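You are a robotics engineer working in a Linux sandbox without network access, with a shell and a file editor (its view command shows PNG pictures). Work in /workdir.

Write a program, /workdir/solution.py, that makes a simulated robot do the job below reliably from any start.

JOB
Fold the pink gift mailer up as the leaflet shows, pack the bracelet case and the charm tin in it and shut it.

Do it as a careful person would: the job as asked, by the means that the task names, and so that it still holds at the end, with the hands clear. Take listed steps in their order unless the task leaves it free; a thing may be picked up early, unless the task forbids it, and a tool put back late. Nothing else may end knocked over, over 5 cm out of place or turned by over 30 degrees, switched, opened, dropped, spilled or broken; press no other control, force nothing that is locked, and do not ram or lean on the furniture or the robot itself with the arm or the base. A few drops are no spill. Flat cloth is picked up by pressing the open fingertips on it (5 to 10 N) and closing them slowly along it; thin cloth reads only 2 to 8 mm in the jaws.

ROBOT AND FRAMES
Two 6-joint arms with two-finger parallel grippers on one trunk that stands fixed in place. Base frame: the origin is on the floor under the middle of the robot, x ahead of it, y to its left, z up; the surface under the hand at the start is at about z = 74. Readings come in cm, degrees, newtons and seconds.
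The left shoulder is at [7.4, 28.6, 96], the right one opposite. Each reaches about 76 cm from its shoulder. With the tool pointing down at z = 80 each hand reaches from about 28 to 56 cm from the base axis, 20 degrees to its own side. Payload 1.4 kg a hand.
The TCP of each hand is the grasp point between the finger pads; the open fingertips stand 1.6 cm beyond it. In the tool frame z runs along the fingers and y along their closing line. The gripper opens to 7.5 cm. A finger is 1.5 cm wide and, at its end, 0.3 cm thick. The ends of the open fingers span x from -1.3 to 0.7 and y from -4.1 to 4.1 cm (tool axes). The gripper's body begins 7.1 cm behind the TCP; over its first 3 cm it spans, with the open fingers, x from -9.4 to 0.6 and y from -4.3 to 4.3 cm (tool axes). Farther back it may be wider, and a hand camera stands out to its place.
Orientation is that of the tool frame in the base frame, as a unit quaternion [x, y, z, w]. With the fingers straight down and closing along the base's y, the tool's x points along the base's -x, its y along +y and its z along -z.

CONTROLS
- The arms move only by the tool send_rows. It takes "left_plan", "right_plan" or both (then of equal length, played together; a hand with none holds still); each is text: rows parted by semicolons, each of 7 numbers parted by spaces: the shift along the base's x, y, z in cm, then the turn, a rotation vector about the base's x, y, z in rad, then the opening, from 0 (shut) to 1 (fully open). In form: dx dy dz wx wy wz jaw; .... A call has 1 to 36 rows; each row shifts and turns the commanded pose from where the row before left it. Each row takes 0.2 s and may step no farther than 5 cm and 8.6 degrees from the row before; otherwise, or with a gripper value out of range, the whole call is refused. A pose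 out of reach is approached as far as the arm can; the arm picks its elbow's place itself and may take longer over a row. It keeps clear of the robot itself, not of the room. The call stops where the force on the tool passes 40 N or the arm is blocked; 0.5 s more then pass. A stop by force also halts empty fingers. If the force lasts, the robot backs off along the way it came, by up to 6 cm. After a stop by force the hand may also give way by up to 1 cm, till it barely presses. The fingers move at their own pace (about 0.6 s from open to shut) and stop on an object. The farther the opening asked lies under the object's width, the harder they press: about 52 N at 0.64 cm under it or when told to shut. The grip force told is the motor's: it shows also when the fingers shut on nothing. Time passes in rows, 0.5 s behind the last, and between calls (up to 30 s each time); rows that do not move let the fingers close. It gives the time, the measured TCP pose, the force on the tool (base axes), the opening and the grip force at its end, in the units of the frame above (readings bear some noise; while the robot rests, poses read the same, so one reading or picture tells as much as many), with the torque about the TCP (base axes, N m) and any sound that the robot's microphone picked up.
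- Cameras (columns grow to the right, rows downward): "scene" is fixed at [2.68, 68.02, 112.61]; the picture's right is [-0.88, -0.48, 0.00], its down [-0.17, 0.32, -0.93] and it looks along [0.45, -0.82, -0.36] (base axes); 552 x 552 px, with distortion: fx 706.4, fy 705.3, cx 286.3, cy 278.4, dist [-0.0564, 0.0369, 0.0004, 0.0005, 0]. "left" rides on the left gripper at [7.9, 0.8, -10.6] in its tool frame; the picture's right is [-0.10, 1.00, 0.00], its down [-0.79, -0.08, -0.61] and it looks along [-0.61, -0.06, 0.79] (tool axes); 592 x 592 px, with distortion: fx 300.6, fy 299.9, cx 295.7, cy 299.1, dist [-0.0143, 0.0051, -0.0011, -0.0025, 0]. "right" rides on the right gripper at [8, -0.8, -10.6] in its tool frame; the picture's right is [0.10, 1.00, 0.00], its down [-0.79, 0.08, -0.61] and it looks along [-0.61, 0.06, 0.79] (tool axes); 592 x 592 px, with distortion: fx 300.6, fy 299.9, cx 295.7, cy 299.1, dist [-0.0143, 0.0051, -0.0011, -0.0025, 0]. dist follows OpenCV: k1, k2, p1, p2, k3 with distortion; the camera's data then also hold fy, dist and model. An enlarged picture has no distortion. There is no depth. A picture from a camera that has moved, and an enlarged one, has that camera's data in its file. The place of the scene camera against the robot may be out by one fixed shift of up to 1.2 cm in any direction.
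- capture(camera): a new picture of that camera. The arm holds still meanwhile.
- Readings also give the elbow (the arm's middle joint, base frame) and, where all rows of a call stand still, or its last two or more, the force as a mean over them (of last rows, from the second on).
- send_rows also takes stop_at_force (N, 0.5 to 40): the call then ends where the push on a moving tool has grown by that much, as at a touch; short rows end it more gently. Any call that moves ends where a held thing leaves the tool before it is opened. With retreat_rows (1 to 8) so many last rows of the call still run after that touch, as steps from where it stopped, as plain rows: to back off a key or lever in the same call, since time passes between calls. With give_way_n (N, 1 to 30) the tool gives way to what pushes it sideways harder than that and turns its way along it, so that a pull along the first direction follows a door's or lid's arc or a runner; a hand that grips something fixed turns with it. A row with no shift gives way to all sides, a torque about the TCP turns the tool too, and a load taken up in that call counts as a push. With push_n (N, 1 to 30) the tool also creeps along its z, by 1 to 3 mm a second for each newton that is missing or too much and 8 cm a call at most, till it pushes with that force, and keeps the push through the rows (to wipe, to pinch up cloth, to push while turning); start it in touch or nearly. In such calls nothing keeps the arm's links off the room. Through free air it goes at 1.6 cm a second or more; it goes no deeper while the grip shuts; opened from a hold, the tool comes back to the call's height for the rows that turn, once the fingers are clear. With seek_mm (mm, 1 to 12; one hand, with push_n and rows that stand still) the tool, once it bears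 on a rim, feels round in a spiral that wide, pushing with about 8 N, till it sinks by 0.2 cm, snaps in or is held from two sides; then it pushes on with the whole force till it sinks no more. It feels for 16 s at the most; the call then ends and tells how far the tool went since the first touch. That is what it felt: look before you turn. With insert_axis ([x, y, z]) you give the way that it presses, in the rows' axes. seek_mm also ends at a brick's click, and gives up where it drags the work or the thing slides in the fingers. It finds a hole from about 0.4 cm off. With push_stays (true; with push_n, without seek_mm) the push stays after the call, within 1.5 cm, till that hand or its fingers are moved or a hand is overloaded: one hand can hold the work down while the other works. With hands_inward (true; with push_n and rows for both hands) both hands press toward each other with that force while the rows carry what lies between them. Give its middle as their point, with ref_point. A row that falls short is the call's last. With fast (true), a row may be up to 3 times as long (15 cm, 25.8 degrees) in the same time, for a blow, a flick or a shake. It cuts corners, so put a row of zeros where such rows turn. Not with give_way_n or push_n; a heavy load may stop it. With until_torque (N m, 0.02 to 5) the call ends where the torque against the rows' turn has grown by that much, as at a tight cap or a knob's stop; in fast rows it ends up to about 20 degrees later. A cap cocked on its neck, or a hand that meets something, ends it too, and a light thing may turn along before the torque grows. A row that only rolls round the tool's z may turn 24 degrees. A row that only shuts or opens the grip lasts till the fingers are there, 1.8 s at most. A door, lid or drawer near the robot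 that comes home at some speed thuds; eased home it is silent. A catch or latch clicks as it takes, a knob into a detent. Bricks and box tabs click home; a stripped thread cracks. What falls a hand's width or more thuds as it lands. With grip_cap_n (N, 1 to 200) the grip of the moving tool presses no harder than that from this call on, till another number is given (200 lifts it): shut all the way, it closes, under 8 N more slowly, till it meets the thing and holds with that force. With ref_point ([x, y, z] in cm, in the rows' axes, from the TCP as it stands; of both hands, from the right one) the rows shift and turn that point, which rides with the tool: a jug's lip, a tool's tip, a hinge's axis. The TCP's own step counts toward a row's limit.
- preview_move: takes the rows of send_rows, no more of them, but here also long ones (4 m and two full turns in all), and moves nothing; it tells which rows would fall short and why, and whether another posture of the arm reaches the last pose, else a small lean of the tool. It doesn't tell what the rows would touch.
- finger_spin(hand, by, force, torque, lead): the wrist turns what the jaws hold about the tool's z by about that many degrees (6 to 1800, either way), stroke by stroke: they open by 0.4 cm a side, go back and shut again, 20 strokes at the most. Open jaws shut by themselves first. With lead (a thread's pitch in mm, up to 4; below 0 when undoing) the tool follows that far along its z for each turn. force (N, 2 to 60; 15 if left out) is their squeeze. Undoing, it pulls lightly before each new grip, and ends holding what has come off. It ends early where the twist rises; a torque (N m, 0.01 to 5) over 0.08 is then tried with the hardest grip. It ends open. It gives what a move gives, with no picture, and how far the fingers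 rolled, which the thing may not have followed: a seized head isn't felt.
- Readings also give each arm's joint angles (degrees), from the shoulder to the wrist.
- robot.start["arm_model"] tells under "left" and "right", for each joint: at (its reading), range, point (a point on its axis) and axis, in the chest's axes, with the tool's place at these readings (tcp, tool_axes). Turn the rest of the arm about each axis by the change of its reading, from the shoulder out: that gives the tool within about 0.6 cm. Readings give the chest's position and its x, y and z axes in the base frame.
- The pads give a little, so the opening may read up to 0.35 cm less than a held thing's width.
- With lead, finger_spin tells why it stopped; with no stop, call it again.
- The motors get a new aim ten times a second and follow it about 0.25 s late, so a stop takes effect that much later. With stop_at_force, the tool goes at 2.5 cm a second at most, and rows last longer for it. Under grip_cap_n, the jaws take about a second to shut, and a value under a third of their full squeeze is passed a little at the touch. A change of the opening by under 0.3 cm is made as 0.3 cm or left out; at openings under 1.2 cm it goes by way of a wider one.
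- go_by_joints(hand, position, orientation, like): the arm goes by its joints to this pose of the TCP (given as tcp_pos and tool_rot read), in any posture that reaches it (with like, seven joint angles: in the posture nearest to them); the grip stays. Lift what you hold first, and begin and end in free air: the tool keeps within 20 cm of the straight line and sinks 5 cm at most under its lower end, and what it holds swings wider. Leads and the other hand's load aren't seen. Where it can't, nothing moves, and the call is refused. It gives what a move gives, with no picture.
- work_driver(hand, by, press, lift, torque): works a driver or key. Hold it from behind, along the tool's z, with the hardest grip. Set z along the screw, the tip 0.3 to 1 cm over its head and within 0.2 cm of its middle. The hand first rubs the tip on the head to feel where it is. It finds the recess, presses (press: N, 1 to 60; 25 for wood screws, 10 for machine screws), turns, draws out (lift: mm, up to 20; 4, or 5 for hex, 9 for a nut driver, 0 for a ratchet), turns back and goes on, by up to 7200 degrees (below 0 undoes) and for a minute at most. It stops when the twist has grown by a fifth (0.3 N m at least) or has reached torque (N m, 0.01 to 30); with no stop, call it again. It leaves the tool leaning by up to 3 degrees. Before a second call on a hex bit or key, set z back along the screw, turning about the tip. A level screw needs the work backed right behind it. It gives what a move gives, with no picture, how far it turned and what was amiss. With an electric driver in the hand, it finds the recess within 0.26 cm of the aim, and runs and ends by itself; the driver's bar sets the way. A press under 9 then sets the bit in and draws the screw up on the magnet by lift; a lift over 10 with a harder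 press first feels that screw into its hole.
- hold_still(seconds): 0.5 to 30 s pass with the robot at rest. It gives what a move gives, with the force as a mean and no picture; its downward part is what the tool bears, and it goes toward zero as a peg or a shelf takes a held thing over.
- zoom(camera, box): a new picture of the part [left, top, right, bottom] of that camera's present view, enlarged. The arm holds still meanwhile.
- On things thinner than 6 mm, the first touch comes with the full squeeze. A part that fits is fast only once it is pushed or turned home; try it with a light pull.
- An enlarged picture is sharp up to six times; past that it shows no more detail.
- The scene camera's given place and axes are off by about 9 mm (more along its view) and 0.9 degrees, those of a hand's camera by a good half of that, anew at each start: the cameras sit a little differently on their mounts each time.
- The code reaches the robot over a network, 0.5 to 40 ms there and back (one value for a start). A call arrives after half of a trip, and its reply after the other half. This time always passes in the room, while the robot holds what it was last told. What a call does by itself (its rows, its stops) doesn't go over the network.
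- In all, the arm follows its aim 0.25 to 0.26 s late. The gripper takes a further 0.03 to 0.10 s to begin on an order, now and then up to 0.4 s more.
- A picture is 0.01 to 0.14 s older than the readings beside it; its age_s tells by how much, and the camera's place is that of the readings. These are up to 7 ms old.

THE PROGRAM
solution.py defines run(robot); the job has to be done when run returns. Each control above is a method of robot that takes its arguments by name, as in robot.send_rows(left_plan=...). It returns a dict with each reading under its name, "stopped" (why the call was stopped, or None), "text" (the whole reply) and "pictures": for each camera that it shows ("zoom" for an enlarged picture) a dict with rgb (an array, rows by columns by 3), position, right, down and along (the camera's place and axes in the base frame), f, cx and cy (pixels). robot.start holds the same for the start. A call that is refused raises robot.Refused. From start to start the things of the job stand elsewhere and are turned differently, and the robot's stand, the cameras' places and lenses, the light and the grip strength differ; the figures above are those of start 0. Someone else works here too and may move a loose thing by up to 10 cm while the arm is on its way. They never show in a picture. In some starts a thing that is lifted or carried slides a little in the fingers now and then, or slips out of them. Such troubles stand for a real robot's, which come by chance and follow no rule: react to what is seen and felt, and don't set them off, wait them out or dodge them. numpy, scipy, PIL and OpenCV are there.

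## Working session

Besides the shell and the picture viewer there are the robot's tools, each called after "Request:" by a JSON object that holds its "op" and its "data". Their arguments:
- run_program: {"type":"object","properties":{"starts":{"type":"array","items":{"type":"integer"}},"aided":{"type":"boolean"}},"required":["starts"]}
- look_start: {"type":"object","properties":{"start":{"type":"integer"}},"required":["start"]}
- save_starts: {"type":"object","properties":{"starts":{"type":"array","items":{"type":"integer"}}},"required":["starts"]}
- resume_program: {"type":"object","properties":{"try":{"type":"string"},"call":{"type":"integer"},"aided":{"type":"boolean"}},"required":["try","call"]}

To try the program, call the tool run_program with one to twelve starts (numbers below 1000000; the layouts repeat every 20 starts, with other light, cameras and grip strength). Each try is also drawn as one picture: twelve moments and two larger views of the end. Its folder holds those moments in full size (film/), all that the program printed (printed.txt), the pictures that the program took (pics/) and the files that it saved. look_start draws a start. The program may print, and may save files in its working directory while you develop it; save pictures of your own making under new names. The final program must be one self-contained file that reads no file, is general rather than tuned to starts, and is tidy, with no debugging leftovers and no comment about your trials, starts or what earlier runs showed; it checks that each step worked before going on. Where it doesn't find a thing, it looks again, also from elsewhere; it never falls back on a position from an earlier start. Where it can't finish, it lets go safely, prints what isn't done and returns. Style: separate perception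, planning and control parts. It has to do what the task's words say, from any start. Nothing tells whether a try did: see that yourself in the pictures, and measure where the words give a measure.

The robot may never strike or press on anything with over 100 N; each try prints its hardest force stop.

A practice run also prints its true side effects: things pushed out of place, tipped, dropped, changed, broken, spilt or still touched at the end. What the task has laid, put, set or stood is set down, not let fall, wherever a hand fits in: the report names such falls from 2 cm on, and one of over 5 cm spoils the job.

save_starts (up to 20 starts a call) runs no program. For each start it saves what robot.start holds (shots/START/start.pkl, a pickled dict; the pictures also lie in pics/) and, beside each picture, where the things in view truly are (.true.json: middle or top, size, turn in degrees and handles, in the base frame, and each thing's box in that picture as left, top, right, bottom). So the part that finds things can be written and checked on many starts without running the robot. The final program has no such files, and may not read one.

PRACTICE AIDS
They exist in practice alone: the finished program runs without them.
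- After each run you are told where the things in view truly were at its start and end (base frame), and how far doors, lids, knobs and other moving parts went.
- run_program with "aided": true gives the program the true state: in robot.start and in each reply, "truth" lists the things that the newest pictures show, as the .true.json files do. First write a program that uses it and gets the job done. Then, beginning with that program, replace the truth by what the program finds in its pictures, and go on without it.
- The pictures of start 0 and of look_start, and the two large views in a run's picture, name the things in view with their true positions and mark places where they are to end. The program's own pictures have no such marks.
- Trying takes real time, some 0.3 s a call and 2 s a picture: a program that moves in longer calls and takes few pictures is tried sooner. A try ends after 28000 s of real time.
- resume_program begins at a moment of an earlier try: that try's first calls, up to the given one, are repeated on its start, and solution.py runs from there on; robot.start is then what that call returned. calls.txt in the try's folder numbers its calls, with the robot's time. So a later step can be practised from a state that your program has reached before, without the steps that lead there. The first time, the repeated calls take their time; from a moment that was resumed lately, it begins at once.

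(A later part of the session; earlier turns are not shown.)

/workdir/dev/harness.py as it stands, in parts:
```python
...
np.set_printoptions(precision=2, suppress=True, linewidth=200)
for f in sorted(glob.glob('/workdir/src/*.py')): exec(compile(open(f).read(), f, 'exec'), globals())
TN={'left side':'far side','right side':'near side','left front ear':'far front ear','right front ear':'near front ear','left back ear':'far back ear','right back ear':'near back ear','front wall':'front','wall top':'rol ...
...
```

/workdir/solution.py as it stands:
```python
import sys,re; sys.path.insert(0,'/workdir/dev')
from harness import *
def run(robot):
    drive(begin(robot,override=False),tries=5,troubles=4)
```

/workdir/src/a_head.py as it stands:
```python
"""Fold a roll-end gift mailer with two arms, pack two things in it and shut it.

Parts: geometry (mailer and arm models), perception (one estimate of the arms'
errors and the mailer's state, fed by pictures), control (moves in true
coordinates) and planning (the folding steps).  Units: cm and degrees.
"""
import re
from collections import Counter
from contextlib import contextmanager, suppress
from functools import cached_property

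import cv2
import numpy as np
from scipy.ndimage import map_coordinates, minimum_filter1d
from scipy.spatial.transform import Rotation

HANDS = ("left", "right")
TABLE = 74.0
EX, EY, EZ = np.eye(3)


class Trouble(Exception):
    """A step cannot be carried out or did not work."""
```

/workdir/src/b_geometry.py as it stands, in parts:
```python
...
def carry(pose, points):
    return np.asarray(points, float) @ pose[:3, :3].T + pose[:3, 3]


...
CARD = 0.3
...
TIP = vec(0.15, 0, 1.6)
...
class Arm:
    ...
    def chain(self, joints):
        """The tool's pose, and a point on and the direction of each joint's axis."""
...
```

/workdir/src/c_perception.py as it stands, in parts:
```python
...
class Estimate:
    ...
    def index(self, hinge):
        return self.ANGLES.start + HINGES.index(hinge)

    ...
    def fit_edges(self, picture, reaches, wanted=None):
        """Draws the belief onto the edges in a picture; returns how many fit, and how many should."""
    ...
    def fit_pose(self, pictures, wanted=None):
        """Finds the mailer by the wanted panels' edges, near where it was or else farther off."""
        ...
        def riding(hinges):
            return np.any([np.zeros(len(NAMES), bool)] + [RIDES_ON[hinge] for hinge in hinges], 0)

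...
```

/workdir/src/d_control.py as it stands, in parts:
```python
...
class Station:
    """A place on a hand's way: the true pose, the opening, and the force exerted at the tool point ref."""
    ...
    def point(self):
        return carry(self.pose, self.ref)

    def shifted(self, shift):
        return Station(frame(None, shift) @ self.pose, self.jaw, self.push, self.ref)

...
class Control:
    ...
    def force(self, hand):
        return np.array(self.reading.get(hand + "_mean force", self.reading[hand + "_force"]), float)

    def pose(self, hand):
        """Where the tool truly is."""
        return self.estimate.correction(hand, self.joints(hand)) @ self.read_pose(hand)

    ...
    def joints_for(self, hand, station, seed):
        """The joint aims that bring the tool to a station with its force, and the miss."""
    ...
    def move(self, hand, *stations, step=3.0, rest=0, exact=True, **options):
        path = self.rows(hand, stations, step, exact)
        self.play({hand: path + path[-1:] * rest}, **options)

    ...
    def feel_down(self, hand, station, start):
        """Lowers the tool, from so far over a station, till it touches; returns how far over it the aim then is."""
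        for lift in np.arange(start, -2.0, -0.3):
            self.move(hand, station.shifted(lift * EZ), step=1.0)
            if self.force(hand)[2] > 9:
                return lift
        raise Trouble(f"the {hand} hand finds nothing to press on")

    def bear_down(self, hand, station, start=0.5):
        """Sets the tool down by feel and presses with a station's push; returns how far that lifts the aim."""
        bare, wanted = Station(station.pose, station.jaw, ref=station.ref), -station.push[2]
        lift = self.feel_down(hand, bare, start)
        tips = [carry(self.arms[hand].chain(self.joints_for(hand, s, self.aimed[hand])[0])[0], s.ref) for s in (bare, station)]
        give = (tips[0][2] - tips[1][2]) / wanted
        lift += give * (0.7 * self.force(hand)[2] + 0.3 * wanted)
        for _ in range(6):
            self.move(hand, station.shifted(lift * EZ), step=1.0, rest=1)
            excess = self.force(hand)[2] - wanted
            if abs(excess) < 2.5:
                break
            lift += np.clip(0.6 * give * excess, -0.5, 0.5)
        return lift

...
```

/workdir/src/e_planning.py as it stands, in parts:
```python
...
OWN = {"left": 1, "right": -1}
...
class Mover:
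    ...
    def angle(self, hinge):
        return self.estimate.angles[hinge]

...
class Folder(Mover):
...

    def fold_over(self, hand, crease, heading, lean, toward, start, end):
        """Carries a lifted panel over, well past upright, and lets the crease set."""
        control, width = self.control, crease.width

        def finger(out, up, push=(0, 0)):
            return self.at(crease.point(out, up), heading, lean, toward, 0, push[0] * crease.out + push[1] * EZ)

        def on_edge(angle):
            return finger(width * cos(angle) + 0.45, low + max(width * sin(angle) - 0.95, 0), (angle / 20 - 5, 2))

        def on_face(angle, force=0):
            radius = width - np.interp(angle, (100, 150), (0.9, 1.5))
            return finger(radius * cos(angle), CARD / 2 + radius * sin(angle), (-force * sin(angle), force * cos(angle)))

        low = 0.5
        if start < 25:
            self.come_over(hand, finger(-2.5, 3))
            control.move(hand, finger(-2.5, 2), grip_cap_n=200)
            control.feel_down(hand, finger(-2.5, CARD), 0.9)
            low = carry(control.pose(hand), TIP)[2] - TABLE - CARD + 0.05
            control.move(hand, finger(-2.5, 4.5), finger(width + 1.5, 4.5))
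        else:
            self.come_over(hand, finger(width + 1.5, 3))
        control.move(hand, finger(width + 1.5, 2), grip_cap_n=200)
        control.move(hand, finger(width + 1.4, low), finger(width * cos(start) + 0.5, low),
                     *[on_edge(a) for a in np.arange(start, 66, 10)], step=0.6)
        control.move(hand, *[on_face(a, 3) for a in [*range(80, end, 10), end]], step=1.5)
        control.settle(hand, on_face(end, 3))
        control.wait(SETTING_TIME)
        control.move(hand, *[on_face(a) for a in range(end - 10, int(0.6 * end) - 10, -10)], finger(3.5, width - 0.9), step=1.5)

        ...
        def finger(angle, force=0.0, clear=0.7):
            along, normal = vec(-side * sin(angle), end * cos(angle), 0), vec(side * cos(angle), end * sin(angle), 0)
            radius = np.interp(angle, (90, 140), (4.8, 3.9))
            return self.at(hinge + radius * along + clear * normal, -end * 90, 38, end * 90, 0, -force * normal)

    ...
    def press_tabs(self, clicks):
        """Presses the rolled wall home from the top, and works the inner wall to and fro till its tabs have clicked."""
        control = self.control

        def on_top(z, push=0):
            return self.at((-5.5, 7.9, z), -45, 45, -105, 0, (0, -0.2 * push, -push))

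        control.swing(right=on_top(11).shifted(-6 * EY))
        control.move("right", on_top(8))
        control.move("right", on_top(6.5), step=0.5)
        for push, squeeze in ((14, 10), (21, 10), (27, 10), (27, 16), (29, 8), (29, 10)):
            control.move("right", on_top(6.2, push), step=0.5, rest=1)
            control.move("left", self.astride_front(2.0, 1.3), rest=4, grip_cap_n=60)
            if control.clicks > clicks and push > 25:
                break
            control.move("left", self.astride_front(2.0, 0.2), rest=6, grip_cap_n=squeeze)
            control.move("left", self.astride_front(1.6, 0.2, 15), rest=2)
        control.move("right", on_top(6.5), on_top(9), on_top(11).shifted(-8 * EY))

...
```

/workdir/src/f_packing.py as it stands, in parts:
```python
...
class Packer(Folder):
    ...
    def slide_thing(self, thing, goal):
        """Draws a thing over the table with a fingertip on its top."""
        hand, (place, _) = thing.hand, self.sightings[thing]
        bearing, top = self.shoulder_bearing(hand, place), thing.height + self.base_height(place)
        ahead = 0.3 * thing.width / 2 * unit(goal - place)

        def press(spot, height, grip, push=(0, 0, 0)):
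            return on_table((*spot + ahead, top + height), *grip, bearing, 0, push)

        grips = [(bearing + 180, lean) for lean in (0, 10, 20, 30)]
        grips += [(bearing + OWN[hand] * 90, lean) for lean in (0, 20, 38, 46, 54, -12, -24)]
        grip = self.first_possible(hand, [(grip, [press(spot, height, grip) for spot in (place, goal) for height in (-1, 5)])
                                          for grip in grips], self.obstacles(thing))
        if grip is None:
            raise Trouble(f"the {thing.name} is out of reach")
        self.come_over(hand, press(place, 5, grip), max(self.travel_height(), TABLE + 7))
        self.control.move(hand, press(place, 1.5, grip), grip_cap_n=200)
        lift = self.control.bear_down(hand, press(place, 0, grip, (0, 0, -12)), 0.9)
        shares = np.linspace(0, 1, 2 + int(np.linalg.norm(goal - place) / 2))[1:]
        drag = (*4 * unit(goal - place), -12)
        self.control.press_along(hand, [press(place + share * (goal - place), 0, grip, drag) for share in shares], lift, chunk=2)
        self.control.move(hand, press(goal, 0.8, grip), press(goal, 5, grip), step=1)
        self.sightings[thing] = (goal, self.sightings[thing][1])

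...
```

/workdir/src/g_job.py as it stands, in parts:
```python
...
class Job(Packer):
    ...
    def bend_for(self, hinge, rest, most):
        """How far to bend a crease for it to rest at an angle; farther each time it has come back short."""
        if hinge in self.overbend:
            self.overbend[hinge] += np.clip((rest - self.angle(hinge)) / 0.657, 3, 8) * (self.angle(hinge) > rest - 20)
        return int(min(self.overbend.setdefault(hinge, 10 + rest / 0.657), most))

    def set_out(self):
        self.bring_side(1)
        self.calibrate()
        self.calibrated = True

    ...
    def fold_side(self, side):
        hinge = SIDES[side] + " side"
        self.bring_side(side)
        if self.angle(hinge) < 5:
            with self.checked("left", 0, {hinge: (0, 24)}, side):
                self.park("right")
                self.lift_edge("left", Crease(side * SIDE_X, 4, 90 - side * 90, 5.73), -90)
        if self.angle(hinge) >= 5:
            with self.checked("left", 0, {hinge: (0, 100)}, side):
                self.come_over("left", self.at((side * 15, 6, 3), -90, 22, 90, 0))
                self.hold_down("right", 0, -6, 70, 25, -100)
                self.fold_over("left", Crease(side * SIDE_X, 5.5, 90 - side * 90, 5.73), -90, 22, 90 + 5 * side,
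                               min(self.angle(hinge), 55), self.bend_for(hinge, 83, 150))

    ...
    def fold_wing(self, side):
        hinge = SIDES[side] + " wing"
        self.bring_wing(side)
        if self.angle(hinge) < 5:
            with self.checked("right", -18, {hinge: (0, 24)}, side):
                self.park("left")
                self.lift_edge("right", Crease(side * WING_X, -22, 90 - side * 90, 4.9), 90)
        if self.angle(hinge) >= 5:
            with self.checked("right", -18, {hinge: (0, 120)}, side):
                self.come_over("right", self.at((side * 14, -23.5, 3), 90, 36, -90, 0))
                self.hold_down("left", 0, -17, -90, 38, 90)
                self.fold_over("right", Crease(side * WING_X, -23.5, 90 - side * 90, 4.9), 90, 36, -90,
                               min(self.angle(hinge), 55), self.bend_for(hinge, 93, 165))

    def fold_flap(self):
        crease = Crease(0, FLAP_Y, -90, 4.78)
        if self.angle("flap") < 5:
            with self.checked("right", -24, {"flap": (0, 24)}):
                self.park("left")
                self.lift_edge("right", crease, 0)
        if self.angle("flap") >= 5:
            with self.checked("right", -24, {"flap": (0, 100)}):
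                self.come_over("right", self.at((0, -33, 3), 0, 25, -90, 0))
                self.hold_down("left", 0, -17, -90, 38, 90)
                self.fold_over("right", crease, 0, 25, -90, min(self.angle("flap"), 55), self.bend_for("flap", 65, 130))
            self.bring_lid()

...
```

```bash
cd /workdir; python3 - <<'E'
import re
def sub(f,a,b,n=1):
    s=open(f).read(); assert s.count(a)>=1,(f,a); assert n==0 or s.count(a)==n,(f,a,s.count(a)); open(f,'w').write(s.replace(a,b))
G,P,C,E,K,J=['src/'+n for n in ('b_geometry.py','c_perception.py','d_control.py','e_planning.py','f_packing.py','g_job.py')]
sub(C,'''        bare, wanted = Station(station.pose, station.jaw, ref=station.ref), -station.push[2]
        lift = self.feel_down(hand, bare, start)
        tips = [carry(self.arms[hand].chain(self.joints_for(hand, s, self.aimed[hand])[0])[0], s.ref) for s in (bare, station)]
        give = (tips[0][2] - tips[1][2]) / wanted
        lift += give * (0.7 * self.force(hand)[2] + 0.3 * wanted)
        for _ in range(6):
            self.move(hand, station.shifted(lift * EZ), step=1.0, rest=1)
            excess = self.force(hand)[2] - wanted
            if abs(excess) < 2.5:
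                break
            lift += np.clip(0.6 * give * excess, -0.5, 0.5)
''','''        lift = self.feel_down(hand, Station(station.pose, station.jaw, ref=station.ref), start) + 0.2
        for _ in range(6):
            self.move(hand, station.shifted(lift * EZ), step=1.0, rest=1)
            excess = self.force(hand)[2] + station.push[2]
            if abs(excess) < 2.5:
                break
            lift += np.clip(0.035 * excess, -0.5, 0.5)
''')
sub(C,'''returns how far over it the aim then is."""''','''returns how far over it the tool then is."""''')
sub(C,'''                return lift
        raise Trouble(f"the {hand} hand finds''','''                return carry(self.pose(hand), station.ref)[2] - station.point[2]
        raise Trouble(f"the {hand} hand finds''')
sub(E,'''            control.feel_down(hand, finger(-2.5, CARD), 0.9)
            low = carry(control.pose(hand), TIP)[2] - TABLE - CARD + 0.05
''','''            low = control.feel_down(hand, finger(-2.5, CARD), 0.9) + 0.05
''')
sub(E,"(angle / 20 - 5, 2))","(angle / 30 - push, 2))")
sub(E,"def fold_over(self, hand, crease, heading, lean, toward, start, end):","def fold_over(self, hand, crease, heading, lean, toward, start, end, push):")
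sub(E,"*[on_face(a, 3) for a in [*range(80, end, 10), end]]","*[on_face(a, 3 + max(110 - a, 0) / 15) for a in [*range(80, end, 10), end]]")
sub(J,"self.bend_for(hinge, 83, 150))","self.bend_for(hinge, 83, 150), self.push_for(hinge))")
sub(J,"self.bend_for(hinge, 93, 165))","self.bend_for(hinge, 93, 165), self.push_for(hinge))")
sub(J,'''min(self.angle("flap"), 55), self.bend_for("flap", 65, 130))''','''min(self.angle("flap"), 55),
                               self.bend_for("flap", 65, 130), self.push_for("flap"))''')
sub(J,'''    def set_out(self):''','''    def push_for(self, hinge):
        """How hard to bear on a panel's edge; harder each time it has slipped away."""
        return min(6 + 1.5 * self.tries[f"fold the {hinge}"], 12)

    def set_out(self):''')
sub(E,"(29, 8), (29, 10)):","(29, 8), (29, 10), (30, 16), (30, 8), (30, 12)):")
sub(K,'''        grips = [(bearing + 180, lean) for lean in (0, 10, 20, 30)]
        grips += [(bearing + OWN[hand] * 90, lean) for lean in (0, 20, 38, 46, 54, -12, -24)]
''','''        grips = [(bearing + 180, lean, bearing) for lean in (0, 10, 20, 30)]
        grips += [(bearing + OWN[hand] * 90, lean, bearing) for lean in (0, 20, 38, 46, 54)]
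        grips += [(-OWN[hand] * heading, lean, 0) for lean in (0, 12, 24, 36) for heading in (90, 45)]
''')
sub(K,"*grip, bearing, 0, push)","*grip, 0, push)")
E
sed -n '/    def fit_edges/,$p' src/c_perception.py; cat dev/relook.py
```

```text
    def fit_edges(self, picture, reaches, wanted=None):
        """Draws the belief onto the edges in a picture; returns how many fit, and how many should."""
        for i, spread in zip(np.r_[self.JITTER], [0.04] * 3 + [0.15] * 3):
            self.reset(i, 0.0, spread)
        prior, information = self.mean.copy(), np.linalg.inv(self.cov)
        camera_slopes = self.camera_slopes(picture)
        for reach in reaches:
            camera, frames = self.camera(picture), self.frames()
            outline = Outline(picture, camera, frames, wanted)
            offset, good = picture.contrast.nearest(outline, reach)
            good &= outline.open | (reach <= 4)
            slopes = self.edge_slopes(picture, camera, camera_slopes, frames, outline)
            start, scale = self.mean.copy(), np.where(outline.open, max(reach / 4, 0.7), 1.2)
            for _ in range(4):
                miss = offset - slopes @ (self.mean - start)
                weight = 0.2 * good / (scale ** 2 + miss ** 2)
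                self.cov = np.linalg.inv(information + slopes.T @ (slopes * weight[:, None]))
                self.mean = self.mean + self.cov @ (slopes.T @ (weight * miss) - information @ (self.mean - prior))
        clear = outline.open & (sample(picture.contrast.hidden, outline.pixels) < 0.5)
        return vec((clear & good & (np.abs(miss) < 1.5)).sum(), clear.sum())

    def views(self, pictures):
        state = self.mean.copy()
        state[self.JITTER] = 0
        return [(picture, self.camera(picture, state)) for picture in pictures]

    def fit_pose(self, pictures, wanted=None):
        """Finds the mailer by the wanted panels' edges, near where it was or else farther off."""
        mean, cov = self.mean.copy(), self.cov.copy()
        for afresh in (False, True) if cov[self.POSE, self.POSE].max() < 90 else (True,):
            if afresh:
                x, y, yaw = mean[self.POSE]
                self.place(search_mailer(self.views(pictures), self.angles, (x, y), 24, yaw + np.arange(-45, 46, 3)), 3, 4)
            fitting, visible = sum(self.fit_edges(picture, WIDE_TO_FINE, wanted) for picture in pictures)
            if fitting > max(0.7 * visible, 30):
                return True
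            self.mean, self.cov = mean.copy(), cov.copy()
        return False

    def sweep(self, views, hinge, low, high, wanted):
        """The angle of a hinge at which the wanted panels' edges show best."""
        def score(angle):
            frames, total = panel_frames(self.floor, {**self.angles, hinge: angle}), 0.0
            for picture, camera in views:
                outline = Outline(picture, camera, frames, wanted)
                clear = sample(picture.contrast.hidden, outline.pixels) < 0.5
                total += (clear * (np.minimum(picture.contrast.across(outline, 1)[1].max(1), 40) - 12)).sum()
            return total

        return max(np.arange(low, high + 1, 2.0), key=score)

    def track(self, pictures, changed):
        """Finds the mailer and its changed hinges, each within a range; says whether the pictures bear that out."""
        def riding(hinges):
            return np.any([np.zeros(len(NAMES), bool)] + [RIDES_ON[hinge] for hinge in hinges], 0)

        unknown = [hinge for hinge in HINGES if hinge in changed]
        if not self.fit_pose(pictures, ~riding(unknown)):
            return False
        views = self.views(pictures)
        for k, hinge in enumerate(unknown):
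            wanted = riding([hinge]) & ~riding(unknown[k + 1:])
            self.expect(hinge, self.sweep(views, hinge, *changed[hinge], wanted), 3)
        for picture in pictures if unknown else ():
            self.fit_edges(picture, (4, 3, 3), riding(unknown))
        return True
"""Re-run saved looks offline: python3 dev/relook.py [-v] files"""
import sys; sys.path.insert(0,'/workdir/dev')
from harness import *
import harness
def relook(f):
    d=pickle.load(open(f,'rb')); e=Estimate(d['arms']); e.mean,e.cov=d['pre'][0].copy(),d['pre'][1].copy(); t=time.time()
    ok=harness._track(e,d['pictures'],d['changed']); T=d['T']; s='%s %s %.1fs'%(f.split('runs/')[-1],'ok' if ok else 'FAILED',time.time()-t); worst=0 if ok else 99
    if 'pink gift mailer' in T:
        m=T['pink gift mailer']; s+=' err%s'%(e.mean[e.POSE]-np.r_[m['centre'][:2],m['yaw']%360-180]).round(1)
        for h in HINGES:
            if h in T and h in d['fresh']:
                x=e.angles[h]-T[h]['now']; worst=max(worst,abs(x))
                if h in d['changed'] or abs(x)>2.5: s+=' %s=%.0f(%+.1f)'%(SH[h],T[h]['now'],x)
    else: s+=' pose%s '%e.mean[e.POSE].round(1)+' '.join('%s=%.0f'%(SH[h],e.angles[h]) for h in d['changed'])
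    return d,e,s,worst
if __name__=='__main__':
    v='-v' in sys.argv; ims=[]; lim=[float(a[2:]) for a in sys.argv if a.startswith('-w')]
    for f in [a for a in sys.argv[1:] if a[0]!='-']:
        d,e,s,w=relook(f)
        if not lim or w>lim[0]: print(s,flush=True)
        if v: ims+=[overlay(e,p)[:400] for p in d['pictures']]
    if v: sheet(ims,2)
```

```bash
cd /workdir; R=runs/061_start1; python3 dev/relook.py -v $R/look_778.pkl $R/look_819.pkl $R/look_824.pkl; cat src/*.py > solution.py
```

```text
061_start1/look_778.pkl FAILED 0.8s err[0.5 0.4 0.8] L=-0(+0.9) Fl=63(+0.7)
061_start1/look_819.pkl FAILED 0.7s err[ 0.1  1.1 -0.3] R=83(+3.7) I=96(-3.4) B=89(+1.0) L=93(-3.0) Fl=87(+3.0) fW=88(+1.8) nW=94(-4.5)
061_start1/look_824.pkl ok 1.1s err[0.5 0.5 1. ] R=83(+3.6) I=96(-3.4) B=89(+1.3) L=93(-7.3) Fl=87(+12.8) fW=88(+11.7) nW=94(+5.4)
```

View /tmp/a.png

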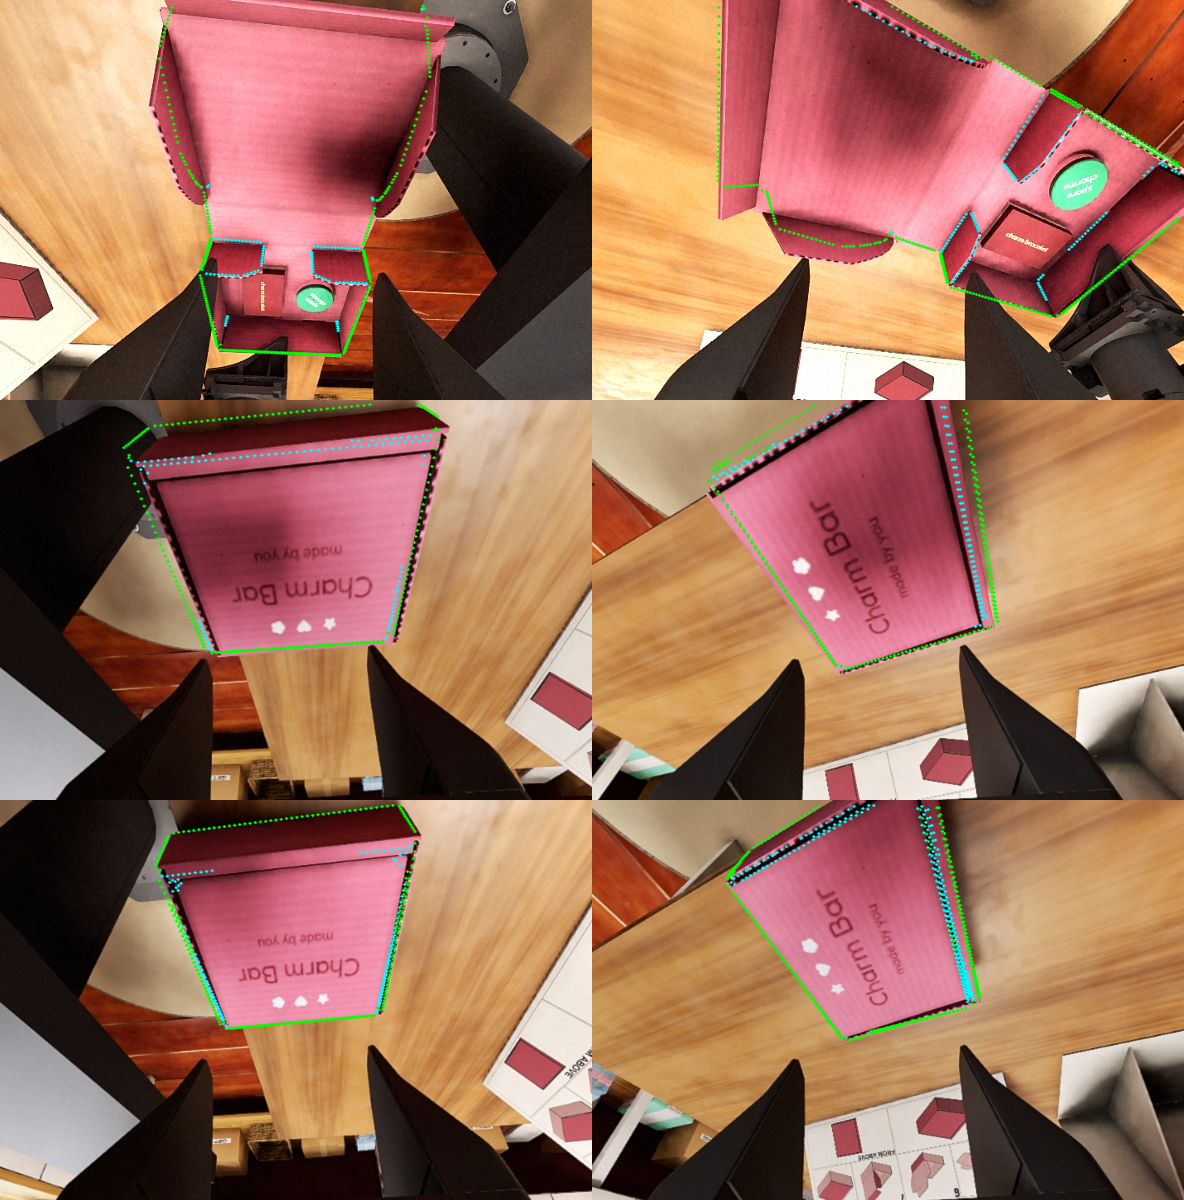

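```bash
cd /workdir; python3 - <<'E'
def sub(f,a,b,n=1):
    s=open(f).read(); assert s.count(a)>=1,(f,a); assert n==0 or s.count(a)==n,(f,a,s.count(a)); open(f,'w').write(s.replace(a,b))
P='src/c_perception.py'
sub(P,'''        if not self.fit_pose(pictures, ~riding(unknown)):
            return False
        views = self.views(pictures)
''','''        before = self.mean.copy(), self.cov.copy()
        found = self.fit_pose(pictures, ~riding(unknown))
        views = self.views(pictures)
''')
sub(P,'''        for picture in pictures if unknown else ():
            self.fit_edges(picture, (4, 3, 3), riding(unknown))
        return True
''','''        if found and unknown:
            for picture in pictures:
                self.fit_edges(picture, (4, 3, 3), riding(unknown))
        elif not found and not (unknown and self.fit_pose(pictures)):
            self.mean, self.cov = before
            return False
        return True
''')
E
cat > /tmp/sub.py <<'E'
def sub(f,a,b,n=1):
    s=open(f).read(); assert s.count(a)>=1,(f,a); assert n==0 or s.count(a)==n,(f,a,s.count(a)); open(f,'w').write(s.replace(a,b))
def between(f,a,b,new):
    s=open(f).read(); i=s.index(a); k=s.index(b,i); open(f,'w').write(s[:i]+new+s[k:])
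A,G,P,C,E,K,J=['/workdir/src/'+n for n in ('a_head.py','b_geometry.py','c_perception.py','d_control.py','e_planning.py','f_packing.py','g_job.py')]
E
cp /tmp/sub.py dev/sub.py
R=runs/061_start1; python3 dev/relook.py $R/look_778.pkl $R/look_819.pkl $R/look_824.pkl; dev/allmock.sh 13 1; cp /tmp/sol_drive.py solution.py
```

```text
061_start1/look_778.pkl ok 1.2s err[0.6 0.7 0.5] L=-0(+0.3) Fl=63(+1.0)
061_start1/look_819.pkl ok 1.7s err[0.6 0.7 0.8] R=83(+3.7) I=96(-3.5) B=89(+0.9) L=93(-2.3) Fl=87(+12.8) fW=88(-32.2) nW=94(+5.5)
061_start1/look_824.pkl ok 1.1s err[0.5 0.5 1. ] R=83(+3.6) I=96(-3.4) B=89(+1.3) L=93(-7.3) Fl=87(+12.8) fW=88(+11.7) nW=94(+5.4)
== 13: [36.3 -1.9 10. ][28. 6. 0.][40. 6. 0.][36. 6. 0.][30. 6. 0.][37. 6. 0.][30. 6. 0.][39. 6. 0.] DONE #783 t=1122 n=17
== 1: [43.4 15.3 29. ][41. 12. 0.][41. 6. 0.] DONE #654 t=928 n=16
CLOSE call 1 ['left', 'right'] hands 50.5 body -0.9 table 26.8 stand 9.0 survey:211 > pictures_of_table:190 > park:115
```

Request:
{"op": "run_program", "data": {"starts": [33,3,24,12], "aided": true}}

```text
start 33: the program ran to its end; ended at 1711 s after 997 calls; force stops 0; side effects: none; picture: runs/062_start33/film.png
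truly, at the start (base frame, cm): pink gift mailer middle [36.3, -1.9, 74.1], turned -170.0 degrees; bracelet case middle [45.0, -59.0, 74.9], turned -133.0 degrees; pink gift mailer inside top [36.3, -2.1, 74.3], turned -170.0 degrees; charm tin middle [22.8, 24.7, 74.8], turned 17.0 degrees; pink gift mailer right front ear middle [23.2, 6.1, 74.1], turned to -0.0 degrees (shut 90.0, open 0.0); pink gift mailer right side middle [25.0, -3.9, 74.1], turned to -0.0 degrees (shut 90.0, open 0.0); pink gift mailer front wall middle [34.4, 8.5, 74.1], turned to -0.0 degrees (shut 90.0, open 0.0); pink gift mailer wall top middle [33.9, 11.6, 74.1], turned to -0.0 degrees (shut 90.0, open 0.0); pink gift mailer inner wall middle [33.3, 14.7, 74.1], turned to -0.0 degrees (shut 90.0, open 0.0); pink gift mailer right back ear middle [26.8, -14.0, 74.1], turned to 0.0 degrees (shut 90.0, open 0.0); pink gift mailer back wall middle [38.2, -12.3, 74.1], turned to -0.0 degrees (shut 90.0, open 0.0); pink gift mailer left front ear middle [45.8, 10.3, 74.1], turned to -0.0 degrees (shut 90.0, open 0.0); pink gift mailer left side middle [47.6, 0.2, 74.1], turned to -0.0 degrees (shut 90.0, open 0.0); pink gift mailer left back ear middle [49.5, -9.9, 74.1], turned to 0.0 degrees (shut 90.0, open 0.0); pink gift mailer right lid wing middle [29.8, -24.3, 74.1], turned to 0.0 degrees (shut 90.0, open 0.0); pink gift mailer lid middle [40.0, -22.1, 74.1], turned to 0.0 degrees (shut 90.0, open 0.0)
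truly, at the end (base frame, cm): pink gift mailer middle [40.4, 7.3, 74.1], turned -180.0 degrees; pink gift mailer inside top [40.4, 7.2, 74.3], turned -180.0 degrees; pink gift mailer right front ear middle [34.7, 14.7, 77.0], turned to 89.6 degrees (shut 90.0, open 0.0); pink gift mailer wall top middle [40.4, 14.7, 79.9], turned to 83.4 degrees (shut 90.0, open 0.0); pink gift mailer front wall middle [40.4, 15.0, 77.0], turned to 89.5 degrees (shut 90.0, open 0.0); pink gift mailer inner wall middle [40.4, 14.3, 77.1], turned to 95.8 degrees (shut 90.0, open 0.0); pink gift mailer lid flap middle [40.4, 13.9, 77.4], turned to 87.4 degrees (shut 90.0, open 0.0); pink gift mailer left front ear middle [46.2, 14.7, 77.0], turned to 89.6 degrees (shut 90.0, open 0.0); pink gift mailer right side middle [31.7, 7.3, 77.0], turned to 89.3 degrees (shut 90.0, open 0.0); pink gift mailer right lid wing middle [32.4, 6.9, 77.6], turned to 94.0 degrees (shut 90.0, open 0.0); pink gift mailer lid middle [40.4, 6.6, 79.8], turned to 92.5 degrees (shut 90.0, open 0.0); folding leaflet middle [61.2, 23.8, 87.3], turned 90.0 degrees; pink gift mailer left lid wing middle [48.6, 6.9, 77.6], turned to 90.5 degrees (shut 90.0, open 0.0); pink gift mailer left side middle [49.1, 7.3, 77.0], turned to 89.3 degrees (shut 90.0, open 0.0); mailer leaflet middle [64.9, -21.5, 87.3], turned -86.0 degrees; pink gift mailer right back ear middle [34.7, 0.0, 77.0], turned to 89.6 degrees (shut 90.0, open 0.0)
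truly, parts that move: pink gift mailer right front ear turns from 90 (shut) to 0 (open) degrees: -0 at the start, -9.6 to 166.3 on the way, 89.6 at the end; pink gift mailer right side turns from 90 (shut) to 0 (open) degrees: -0 at the start, -0 to 139.4 on the way, 89.3 at the end; pink gift mailer front wall turns from 90 (shut) to 0 (open) degrees: -0 at the start, -0.2 to 90.5 on the way, 89.5 at the end; pink gift mailer wall top turns from 90 (shut) to 0 (open) degrees: -0 at the start, -0 to 90.6 on the way, 83.4 at the end; pink gift mailer inner wall turns from 90 (shut) to 0 (open) degrees: -0 at the start, -0.9 to 121.5 on the way, 95.8 at the end; pink gift mailer right back ear turns from 90 (shut) to 0 (open) degrees: 0 at the start, -9.6 to 168 on the way, 89.6 at the end; pink gift mailer back wall turns from 90 (shut) to 0 (open) degrees: -0 at the start, -2 to 90.5 on the way, 87.8 at the end; pink gift mailer left front ear turns from 90 (shut) to 0 (open) degrees: -0 at the start, -5.9 to 155.7 on the way, 89.6 at the end

start 3: the program ran to its end; ended at 2027 s after 1204 calls; force stops 2, the hardest at 43 N; side effects: party fold leaflet was pushed out of place; picture: runs/062_start3/film.png
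truly, at the start (base frame, cm): pink gift mailer middle [31.2, 3.2, 74.1], turned -170.0 degrees; bracelet case middle [27.3, -44.3, 74.9], turned -169.0 degrees; pink gift mailer inside top [31.2, 3.0, 74.3], turned -170.0 degrees; charm tin middle [39.5, 42.3, 74.8], turned -172.0 degrees; pink gift mailer front wall middle [29.3, 13.6, 74.1], turned to -0.0 degrees (shut 90.0, open 0.0); pink gift mailer wall top middle [28.7, 16.7, 74.1], turned to -0.0 degrees (shut 90.0, open 0.0); pink gift mailer inner wall middle [28.2, 19.8, 74.1], turned to -0.0 degrees (shut 90.0, open 0.0); pink gift mailer left front ear middle [40.7, 15.3, 74.1], turned to -0.0 degrees (shut 90.0, open 0.0); pink gift mailer left side middle [42.5, 5.2, 74.1], turned to -0.0 degrees (shut 90.0, open 0.0); pink gift mailer right front ear middle [18.0, 11.3, 74.1], turned to -0.0 degrees (shut 90.0, open 0.0); pink gift mailer right side middle [19.8, 1.1, 74.1], turned to -0.0 degrees (shut 90.0, open 0.0); pink gift mailer back wall middle [33.0, -7.2, 74.1], turned to -0.0 degrees (shut 90.0, open 0.0); pink gift mailer left back ear middle [44.3, -4.9, 74.1], turned to 0.0 degrees (shut 90.0, open 0.0); pink gift mailer right back ear middle [21.7, -8.9, 74.1], turned to 0.0 degrees (shut 90.0, open 0.0); pink gift mailer lid flap middle [36.5, -26.4, 74.1], turned to 0.0 degrees (shut 90.0, open 0.0); pink gift mailer lid middle [34.8, -17.0, 74.1], turned to 0.0 degrees (shut 90.0, open 0.0)
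truly, at the end (base frame, cm): pink gift mailer middle [30.8, 6.5, 74.1], turned 177.0 degrees; bracelet case middle [33.8, 6.2, 75.2], turned -92.0 degrees; pink gift mailer wall top middle [31.2, 13.8, 79.9], turned to 90.1 degrees (shut 90.0, open 0.0); pink gift mailer front wall middle [31.2, 14.2, 77.0], turned to 89.5 degrees (shut 90.0, open 0.0); pink gift mailer lid flap middle [31.1, 13.0, 78.0], turned to 89.5 degrees (shut 90.0, open 0.0); pink gift mailer inner wall middle [31.1, 13.4, 77.0], turned to 89.2 degrees (shut 90.0, open 0.0); pink gift mailer lid middle [30.8, 5.7, 80.1], turned to 90.0 degrees (shut 90.0, open 0.0); pink gift mailer right lid wing middle [22.8, 6.5, 78.0], turned to 95.7 degrees (shut 90.0, open 0.0); pink gift mailer right side middle [22.1, 6.9, 77.0], turned to 89.5 degrees (shut 90.0, open 0.0); folding leaflet middle [61.1, 48.6, 87.3], turned 91.0 degrees; pink gift mailer left lid wing middle [38.7, 5.8, 78.0], turned to 98.0 degrees (shut 90.0, open 0.0); pink gift mailer left side middle [39.5, 6.1, 77.0], turned to 89.5 degrees (shut 90.0, open 0.0); pink gift mailer back wall middle [30.4, -1.3, 77.0], turned to 87.7 degrees (shut 90.0, open 0.0); pink gift mailer right back ear middle [24.7, -0.6, 77.0], turned to 89.5 degrees (shut 90.0, open 0.0); pink gift mailer left back ear middle [36.2, -1.1, 77.0], turned to 89.5 degrees (shut 90.0, open 0.0); mailer leaflet middle [63.4, -12.4, 87.3], turned -106.0 degrees
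truly, parts that move: pink gift mailer front wall turns from 90 (shut) to 0 (open) degrees: -0 at the start, -0.2 to 90.5 on the way, 89.5 at the end; pink gift mailer wall top turns from 90 (shut) to 0 (open) degrees: -0 at the start, -0 to 94.9 on the way, 90.1 at the end; pink gift mailer inner wall turns from 90 (shut) to 0 (open) degrees: -0 at the start, -0.9 to 105.2 on the way, 89.2 at the end; pink gift mailer left front ear turns from 90 (shut) to 0 (open) degrees: -0 at the start, -11.6 to 153.8 on the way, 89.6 at the end; pink gift mailer left side turns from 90 (shut) to 0 (open) degrees: -0 at the start, -0 to 140.4 on the way, 89.5 at the end; pink gift mailer right front ear turns from 90 (shut) to 0 (open) degrees: -0 at the start, -17.8 to 166.5 on the way, 89.6 at the end; pink gift mailer right side turns from 90 (shut) to 0 (open) degrees: -0 at the start, -0 to 142.7 on the way, 89.5 at the end; pink gift mailer back wall turns from 90 (shut) to 0 (open) degrees: -0 at the start, -1.7 to 90.5 on the way, 87.7 at the end
Backing off: a move was cut short: stopped in row 7 (left hand): the force on the tool passed its limit at 40 N (the readings are from after the stop); the commanded pose is now the measured one.
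Backing off: a move was cut short: stopped in row 17 (left hand): the arm was blocked (forearm on something outside); the commanded pose is now the measured one.
Backing off: a move was cut short: stopped in row 5 (right hand): the force on the tool passed its limit at 43 N (the readings are from after the stop); the commanded pose is now the measured one.

start 24: the program ran to its end; ended at 1615 s after 908 calls; force stops 0; side effects: none; picture: runs/062_start24/film.png
truly, at the start (base frame, cm): pink gift mailer middle [45.8, 0.4, 74.1], turned 177.0 degrees; bracelet case middle [65.1, -44.0, 74.9], turned 55.0 degrees; pink gift mailer inside top [45.8, 0.2, 74.3], turned 177.0 degrees; charm tin middle [39.6, 29.4, 74.8], turned -91.0 degrees; pink gift mailer right front ear middle [34.8, 11.2, 74.2], turned to 0.0 degrees (shut 90.0, open 0.0); pink gift mailer right lid wing middle [34.4, -19.9, 74.1], turned to 0.0 degrees (shut 90.0, open 0.0); pink gift mailer lid middle [44.8, -20.1, 74.1], turned to 0.0 degrees (shut 90.0, open 0.0); pink gift mailer right side middle [34.3, 1.0, 74.1], turned to 0.0 degrees (shut 90.0, open 0.0); pink gift mailer lid flap middle [44.3, -29.6, 74.1], turned to -0.0 degrees (shut 90.0, open 0.0); pink gift mailer front wall middle [46.3, 10.9, 74.1], turned to -0.0 degrees (shut 90.0, open 0.0); pink gift mailer wall top middle [46.5, 14.1, 74.2], turned to -0.0 degrees (shut 90.0, open 0.0); pink gift mailer right back ear middle [33.8, -9.3, 74.1], turned to 0.0 degrees (shut 90.0, open 0.0); pink gift mailer back wall middle [45.3, -10.1, 74.1], turned to -0.0 degrees (shut 90.0, open 0.0); pink gift mailer inner wall middle [46.6, 17.2, 74.2], turned to -0.0 degrees (shut 90.0, open 0.0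); pink gift mailer left lid wing middle [55.2, -20.9, 74.1], turned to 0.0 degrees (shut 90.0, open 0.0); pink gift mailer left back ear middle [56.8, -10.4, 74.1], turned to 0.0 degrees (shut 90.0, open 0.0)
truly, at the end (base frame, cm): pink gift mailer middle [39.0, 6.4, 74.2], turned 177.0 degrees; bracelet case middle [64.3, -37.4, 74.9], turned 51.0 degrees; pink gift mailer inside top [39.0, 6.3, 74.3], turned 177.0 degrees; charm tin middle [39.8, 35.1, 74.8], turned -91.0 degrees; pink gift mailer lid flap middle [37.7, -22.2, 76.3], turned to 65.6 degrees (shut 90.0, open 0.0); pink gift mailer left lid wing middle [46.1, -14.8, 76.3], turned to 94.0 degrees (shut 90.0, open 0.0); pink gift mailer right front ear middle [33.6, 14.0, 77.1], turned to 89.6 degrees (shut 90.0, open 0.0); pink gift mailer wall top middle [39.3, 13.8, 79.9], turned to 86.5 degrees (shut 90.0, open 0.0); mailer leaflet middle [70.0, -11.0, 87.3], turned -101.0 degrees; pink gift mailer front wall middle [39.3, 14.1, 77.0], turned to 89.5 degrees (shut 90.0, open 0.0); pink gift mailer inner wall middle [39.3, 13.4, 77.1], turned to 92.7 degrees (shut 90.0, open 0.0); pink gift mailer lid middle [38.1, -14.1, 74.1], turned to 0.0 degrees (shut 90.0, open 0.0); pink gift mailer left front ear middle [45.1, 13.5, 77.1], turned to 89.6 degrees (shut 90.0, open 0.0); pink gift mailer right side middle [30.3, 6.8, 77.0], turned to 89.0 degrees (shut 90.0, open 0.0); pink gift mailer right lid wing middle [30.0, -14.0, 76.3], turned to 94.4 degrees (shut 90.0, open 0.0); pink gift mailer left back ear middle [44.4, -0.9, 77.1], turned to 93.7 degrees (shut 90.0, open 0.0)
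truly, parts that move: pink gift mailer right front ear turns from 90 (shut) to 0 (open) degrees: 0 at the start, -0.4 to 165.8 on the way, 89.6 at the end; pink gift mailer right lid wing turns from 90 (shut) to 0 (open) degrees: 0 at the start, 0 to 158.5 on the way, 94.4 at the end; pink gift mailer lid turns from 90 (shut) to 0 (open) degrees: 0 at the start, -1.1 to 0.1 on the way, 0 at the end; pink gift mailer right side turns from 90 (shut) to 0 (open) degrees: 0 at the start, 0 to 134.3 on the way, 89 at the end; pink gift mailer lid flap turns from 90 (shut) to 0 (open) degrees: -0 at the start, -0 to 112.3 on the way, 65.6 at the end; pink gift mailer front wall turns from 90 (shut) to 0 (open) degrees: -0 at the start, -0.2 to 91 on the way, 89.5 at the end; pink gift mailer wall top turns from 90 (shut) to 0 (open) degrees: -0 at the start, -0 to 89.9 on the way, 86.5 at the end; pink gift mailer right back ear turns from 90 (shut) to 0 (open) degrees: 0 at the start, -0.4 to 163.3 on the way, 91.7 at the end
Could not pack the bracelet case: the right hand finds nothing to press on.
Could not pack the bracelet case: the bracelet case is out of reach.
Could not pack the bracelet case: the bracelet case is out of reach.
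Could not pack the bracelet case: the bracelet case is out of reach.
Could not pack the bracelet case: the bracelet case is out of reach.

start 12: the program ran to its end; ended at 1602 s after 885 calls; force stops 1, the hardest at 43 N; side effects: none; picture: runs/062_start12/film.png
truly, at the start (base frame, cm): pink gift mailer middle [45.3, 4.5, 74.1], turned 160.0 degrees; bracelet case middle [61.5, -47.0, 74.9], turned 59.0 degrees; pink gift mailer inside top [45.2, 4.3, 74.3], turned 160.0 degrees; charm tin middle [42.8, 44.7, 74.8], turned 98.0 degrees; pink gift mailer right side middle [34.4, 8.4, 74.1], turned to -0.0 degrees (shut 90.0, open 0.0); pink gift mailer right front ear middle [37.9, 18.0, 74.1], turned to -0.0 degrees (shut 90.0, open 0.0); pink gift mailer right back ear middle [31.0, -1.3, 74.1], turned to 0.0 degrees (shut 90.0, open 0.0); pink gift mailer front wall middle [48.8, 14.4, 74.1], turned to -0.0 degrees (shut 90.0, open 0.0); pink gift mailer wall top middle [49.9, 17.4, 74.1], turned to -0.0 degrees (shut 90.0, open 0.0); pink gift mailer inner wall middle [50.9, 20.4, 74.1], turned to -0.0 degrees (shut 90.0, open 0.0); pink gift mailer back wall middle [41.8, -5.4, 74.1], turned to -0.0 degrees (shut 90.0, open 0.0); pink gift mailer lid flap middle [35.2, -23.8, 74.1], turned to 0.0 degrees (shut 90.0, open 0.0); pink gift mailer right lid wing middle [28.5, -11.7, 74.1], turned to 0.0 degrees (shut 90.0, open 0.0); pink gift mailer left side middle [56.1, 0.6, 74.1], turned to -0.0 degrees (shut 90.0, open 0.0); pink gift mailer left front ear middle [59.6, 10.3, 74.1], turned to -0.0 degrees (shut 90.0, open 0.0); pink gift mailer lid middle [38.4, -14.8, 74.1], turned to -0.0 degrees (shut 90.0, open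 0.0)
truly, at the end (base frame, cm): pink gift mailer middle [42.9, 8.9, 74.2], turned -179.0 degrees; bracelet case middle [61.5, -47.0, 74.9], turned 59.0 degrees; pink gift mailer inside top [42.9, 8.7, 74.3], turned -179.0 degrees; charm tin middle [42.8, 44.7, 74.8], turned 98.0 degrees; pink gift mailer wall top middle [42.7, 16.2, 79.9], turned to 84.4 degrees (shut 90.0, open 0.0); pink gift mailer lid flap middle [43.3, -19.8, 76.3], turned to 64.4 degrees (shut 90.0, open 0.0); pink gift mailer front wall middle [42.7, 16.6, 77.0], turned to 89.5 degrees (shut 90.0, open 0.0); pink gift mailer inner wall middle [42.7, 15.8, 77.1], turned to 94.9 degrees (shut 90.0, open 0.0); pink gift mailer left front ear middle [48.5, 16.3, 77.1], turned to 89.6 degrees (shut 90.0, open 0.0); pink gift mailer right side middle [34.2, 8.7, 77.0], turned to 88.9 degrees (shut 90.0, open 0.0); mailer leaflet middle [75.3, -18.4, 87.3], turned -86.0 degrees; pink gift mailer left lid wing middle [51.2, -11.9, 76.3], turned to 94.9 degrees (shut 90.0, open 0.0); pink gift mailer lid middle [43.2, -11.6, 74.1], turned to 0.0 degrees (shut 90.0, open 0.0); pink gift mailer right lid wing middle [35.2, -12.1, 76.3], turned to 96.2 degrees (shut 90.0, open 0.0); pink gift mailer left side middle [51.6, 9.0, 77.0], turned to 88.9 degrees (shut 90.0, open 0.0); pink gift mailer right back ear middle [37.2, 1.8, 77.1], turned to 96.0 degrees (shut 90.0, open 0.0)
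truly, parts that move: pink gift mailer right side turns from 90 (shut) to 0 (open) degrees: -0 at the start, -0.8 to 138.5 on the way, 88.9 at the end; pink gift mailer right front ear turns from 90 (shut) to 0 (open) degrees: -0 at the start, -7.9 to 157.7 on the way, 89.6 at the end; pink gift mailer right back ear turns from 90 (shut) to 0 (open) degrees: 0 at the start, -7.9 to 166.7 on the way, 96 at the end; pink gift mailer front wall turns from 90 (shut) to 0 (open) degrees: -0 at the start, -0.2 to 92.1 on the way, 89.5 at the end; pink gift mailer wall top turns from 90 (shut) to 0 (open) degrees: -0 at the start, -0 to 86.9 on the way, 84.4 at the end; pink gift mailer inner wall turns from 90 (shut) to 0 (open) degrees: -0 at the start, -0.8 to 121.5 on the way, 94.9 at the end; pink gift mailer back wall turns from 90 (shut) to 0 (open) degrees: -0 at the start, -1.5 to 0.3 on the way, -0 at the end; pink gift mailer lid flap turns from 90 (shut) to 0 (open) degrees: 0 at the start, 0 to 110.7 on the way, 64.4 at the end
Backing off: a move was cut short: stopped in row 3 (left hand): the force on the tool passed its limit at 43 N (the readings are from after the stop); the commanded pose is now the measured one.
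Could not pack the bracelet case: the bracelet case is out of reach.
Could not pack the bracelet case: the bracelet case is out of reach.
Could not pack the bracelet case: the bracelet case is out of reach.
Could not pack the bracelet case: the bracelet case is out of reach.
```

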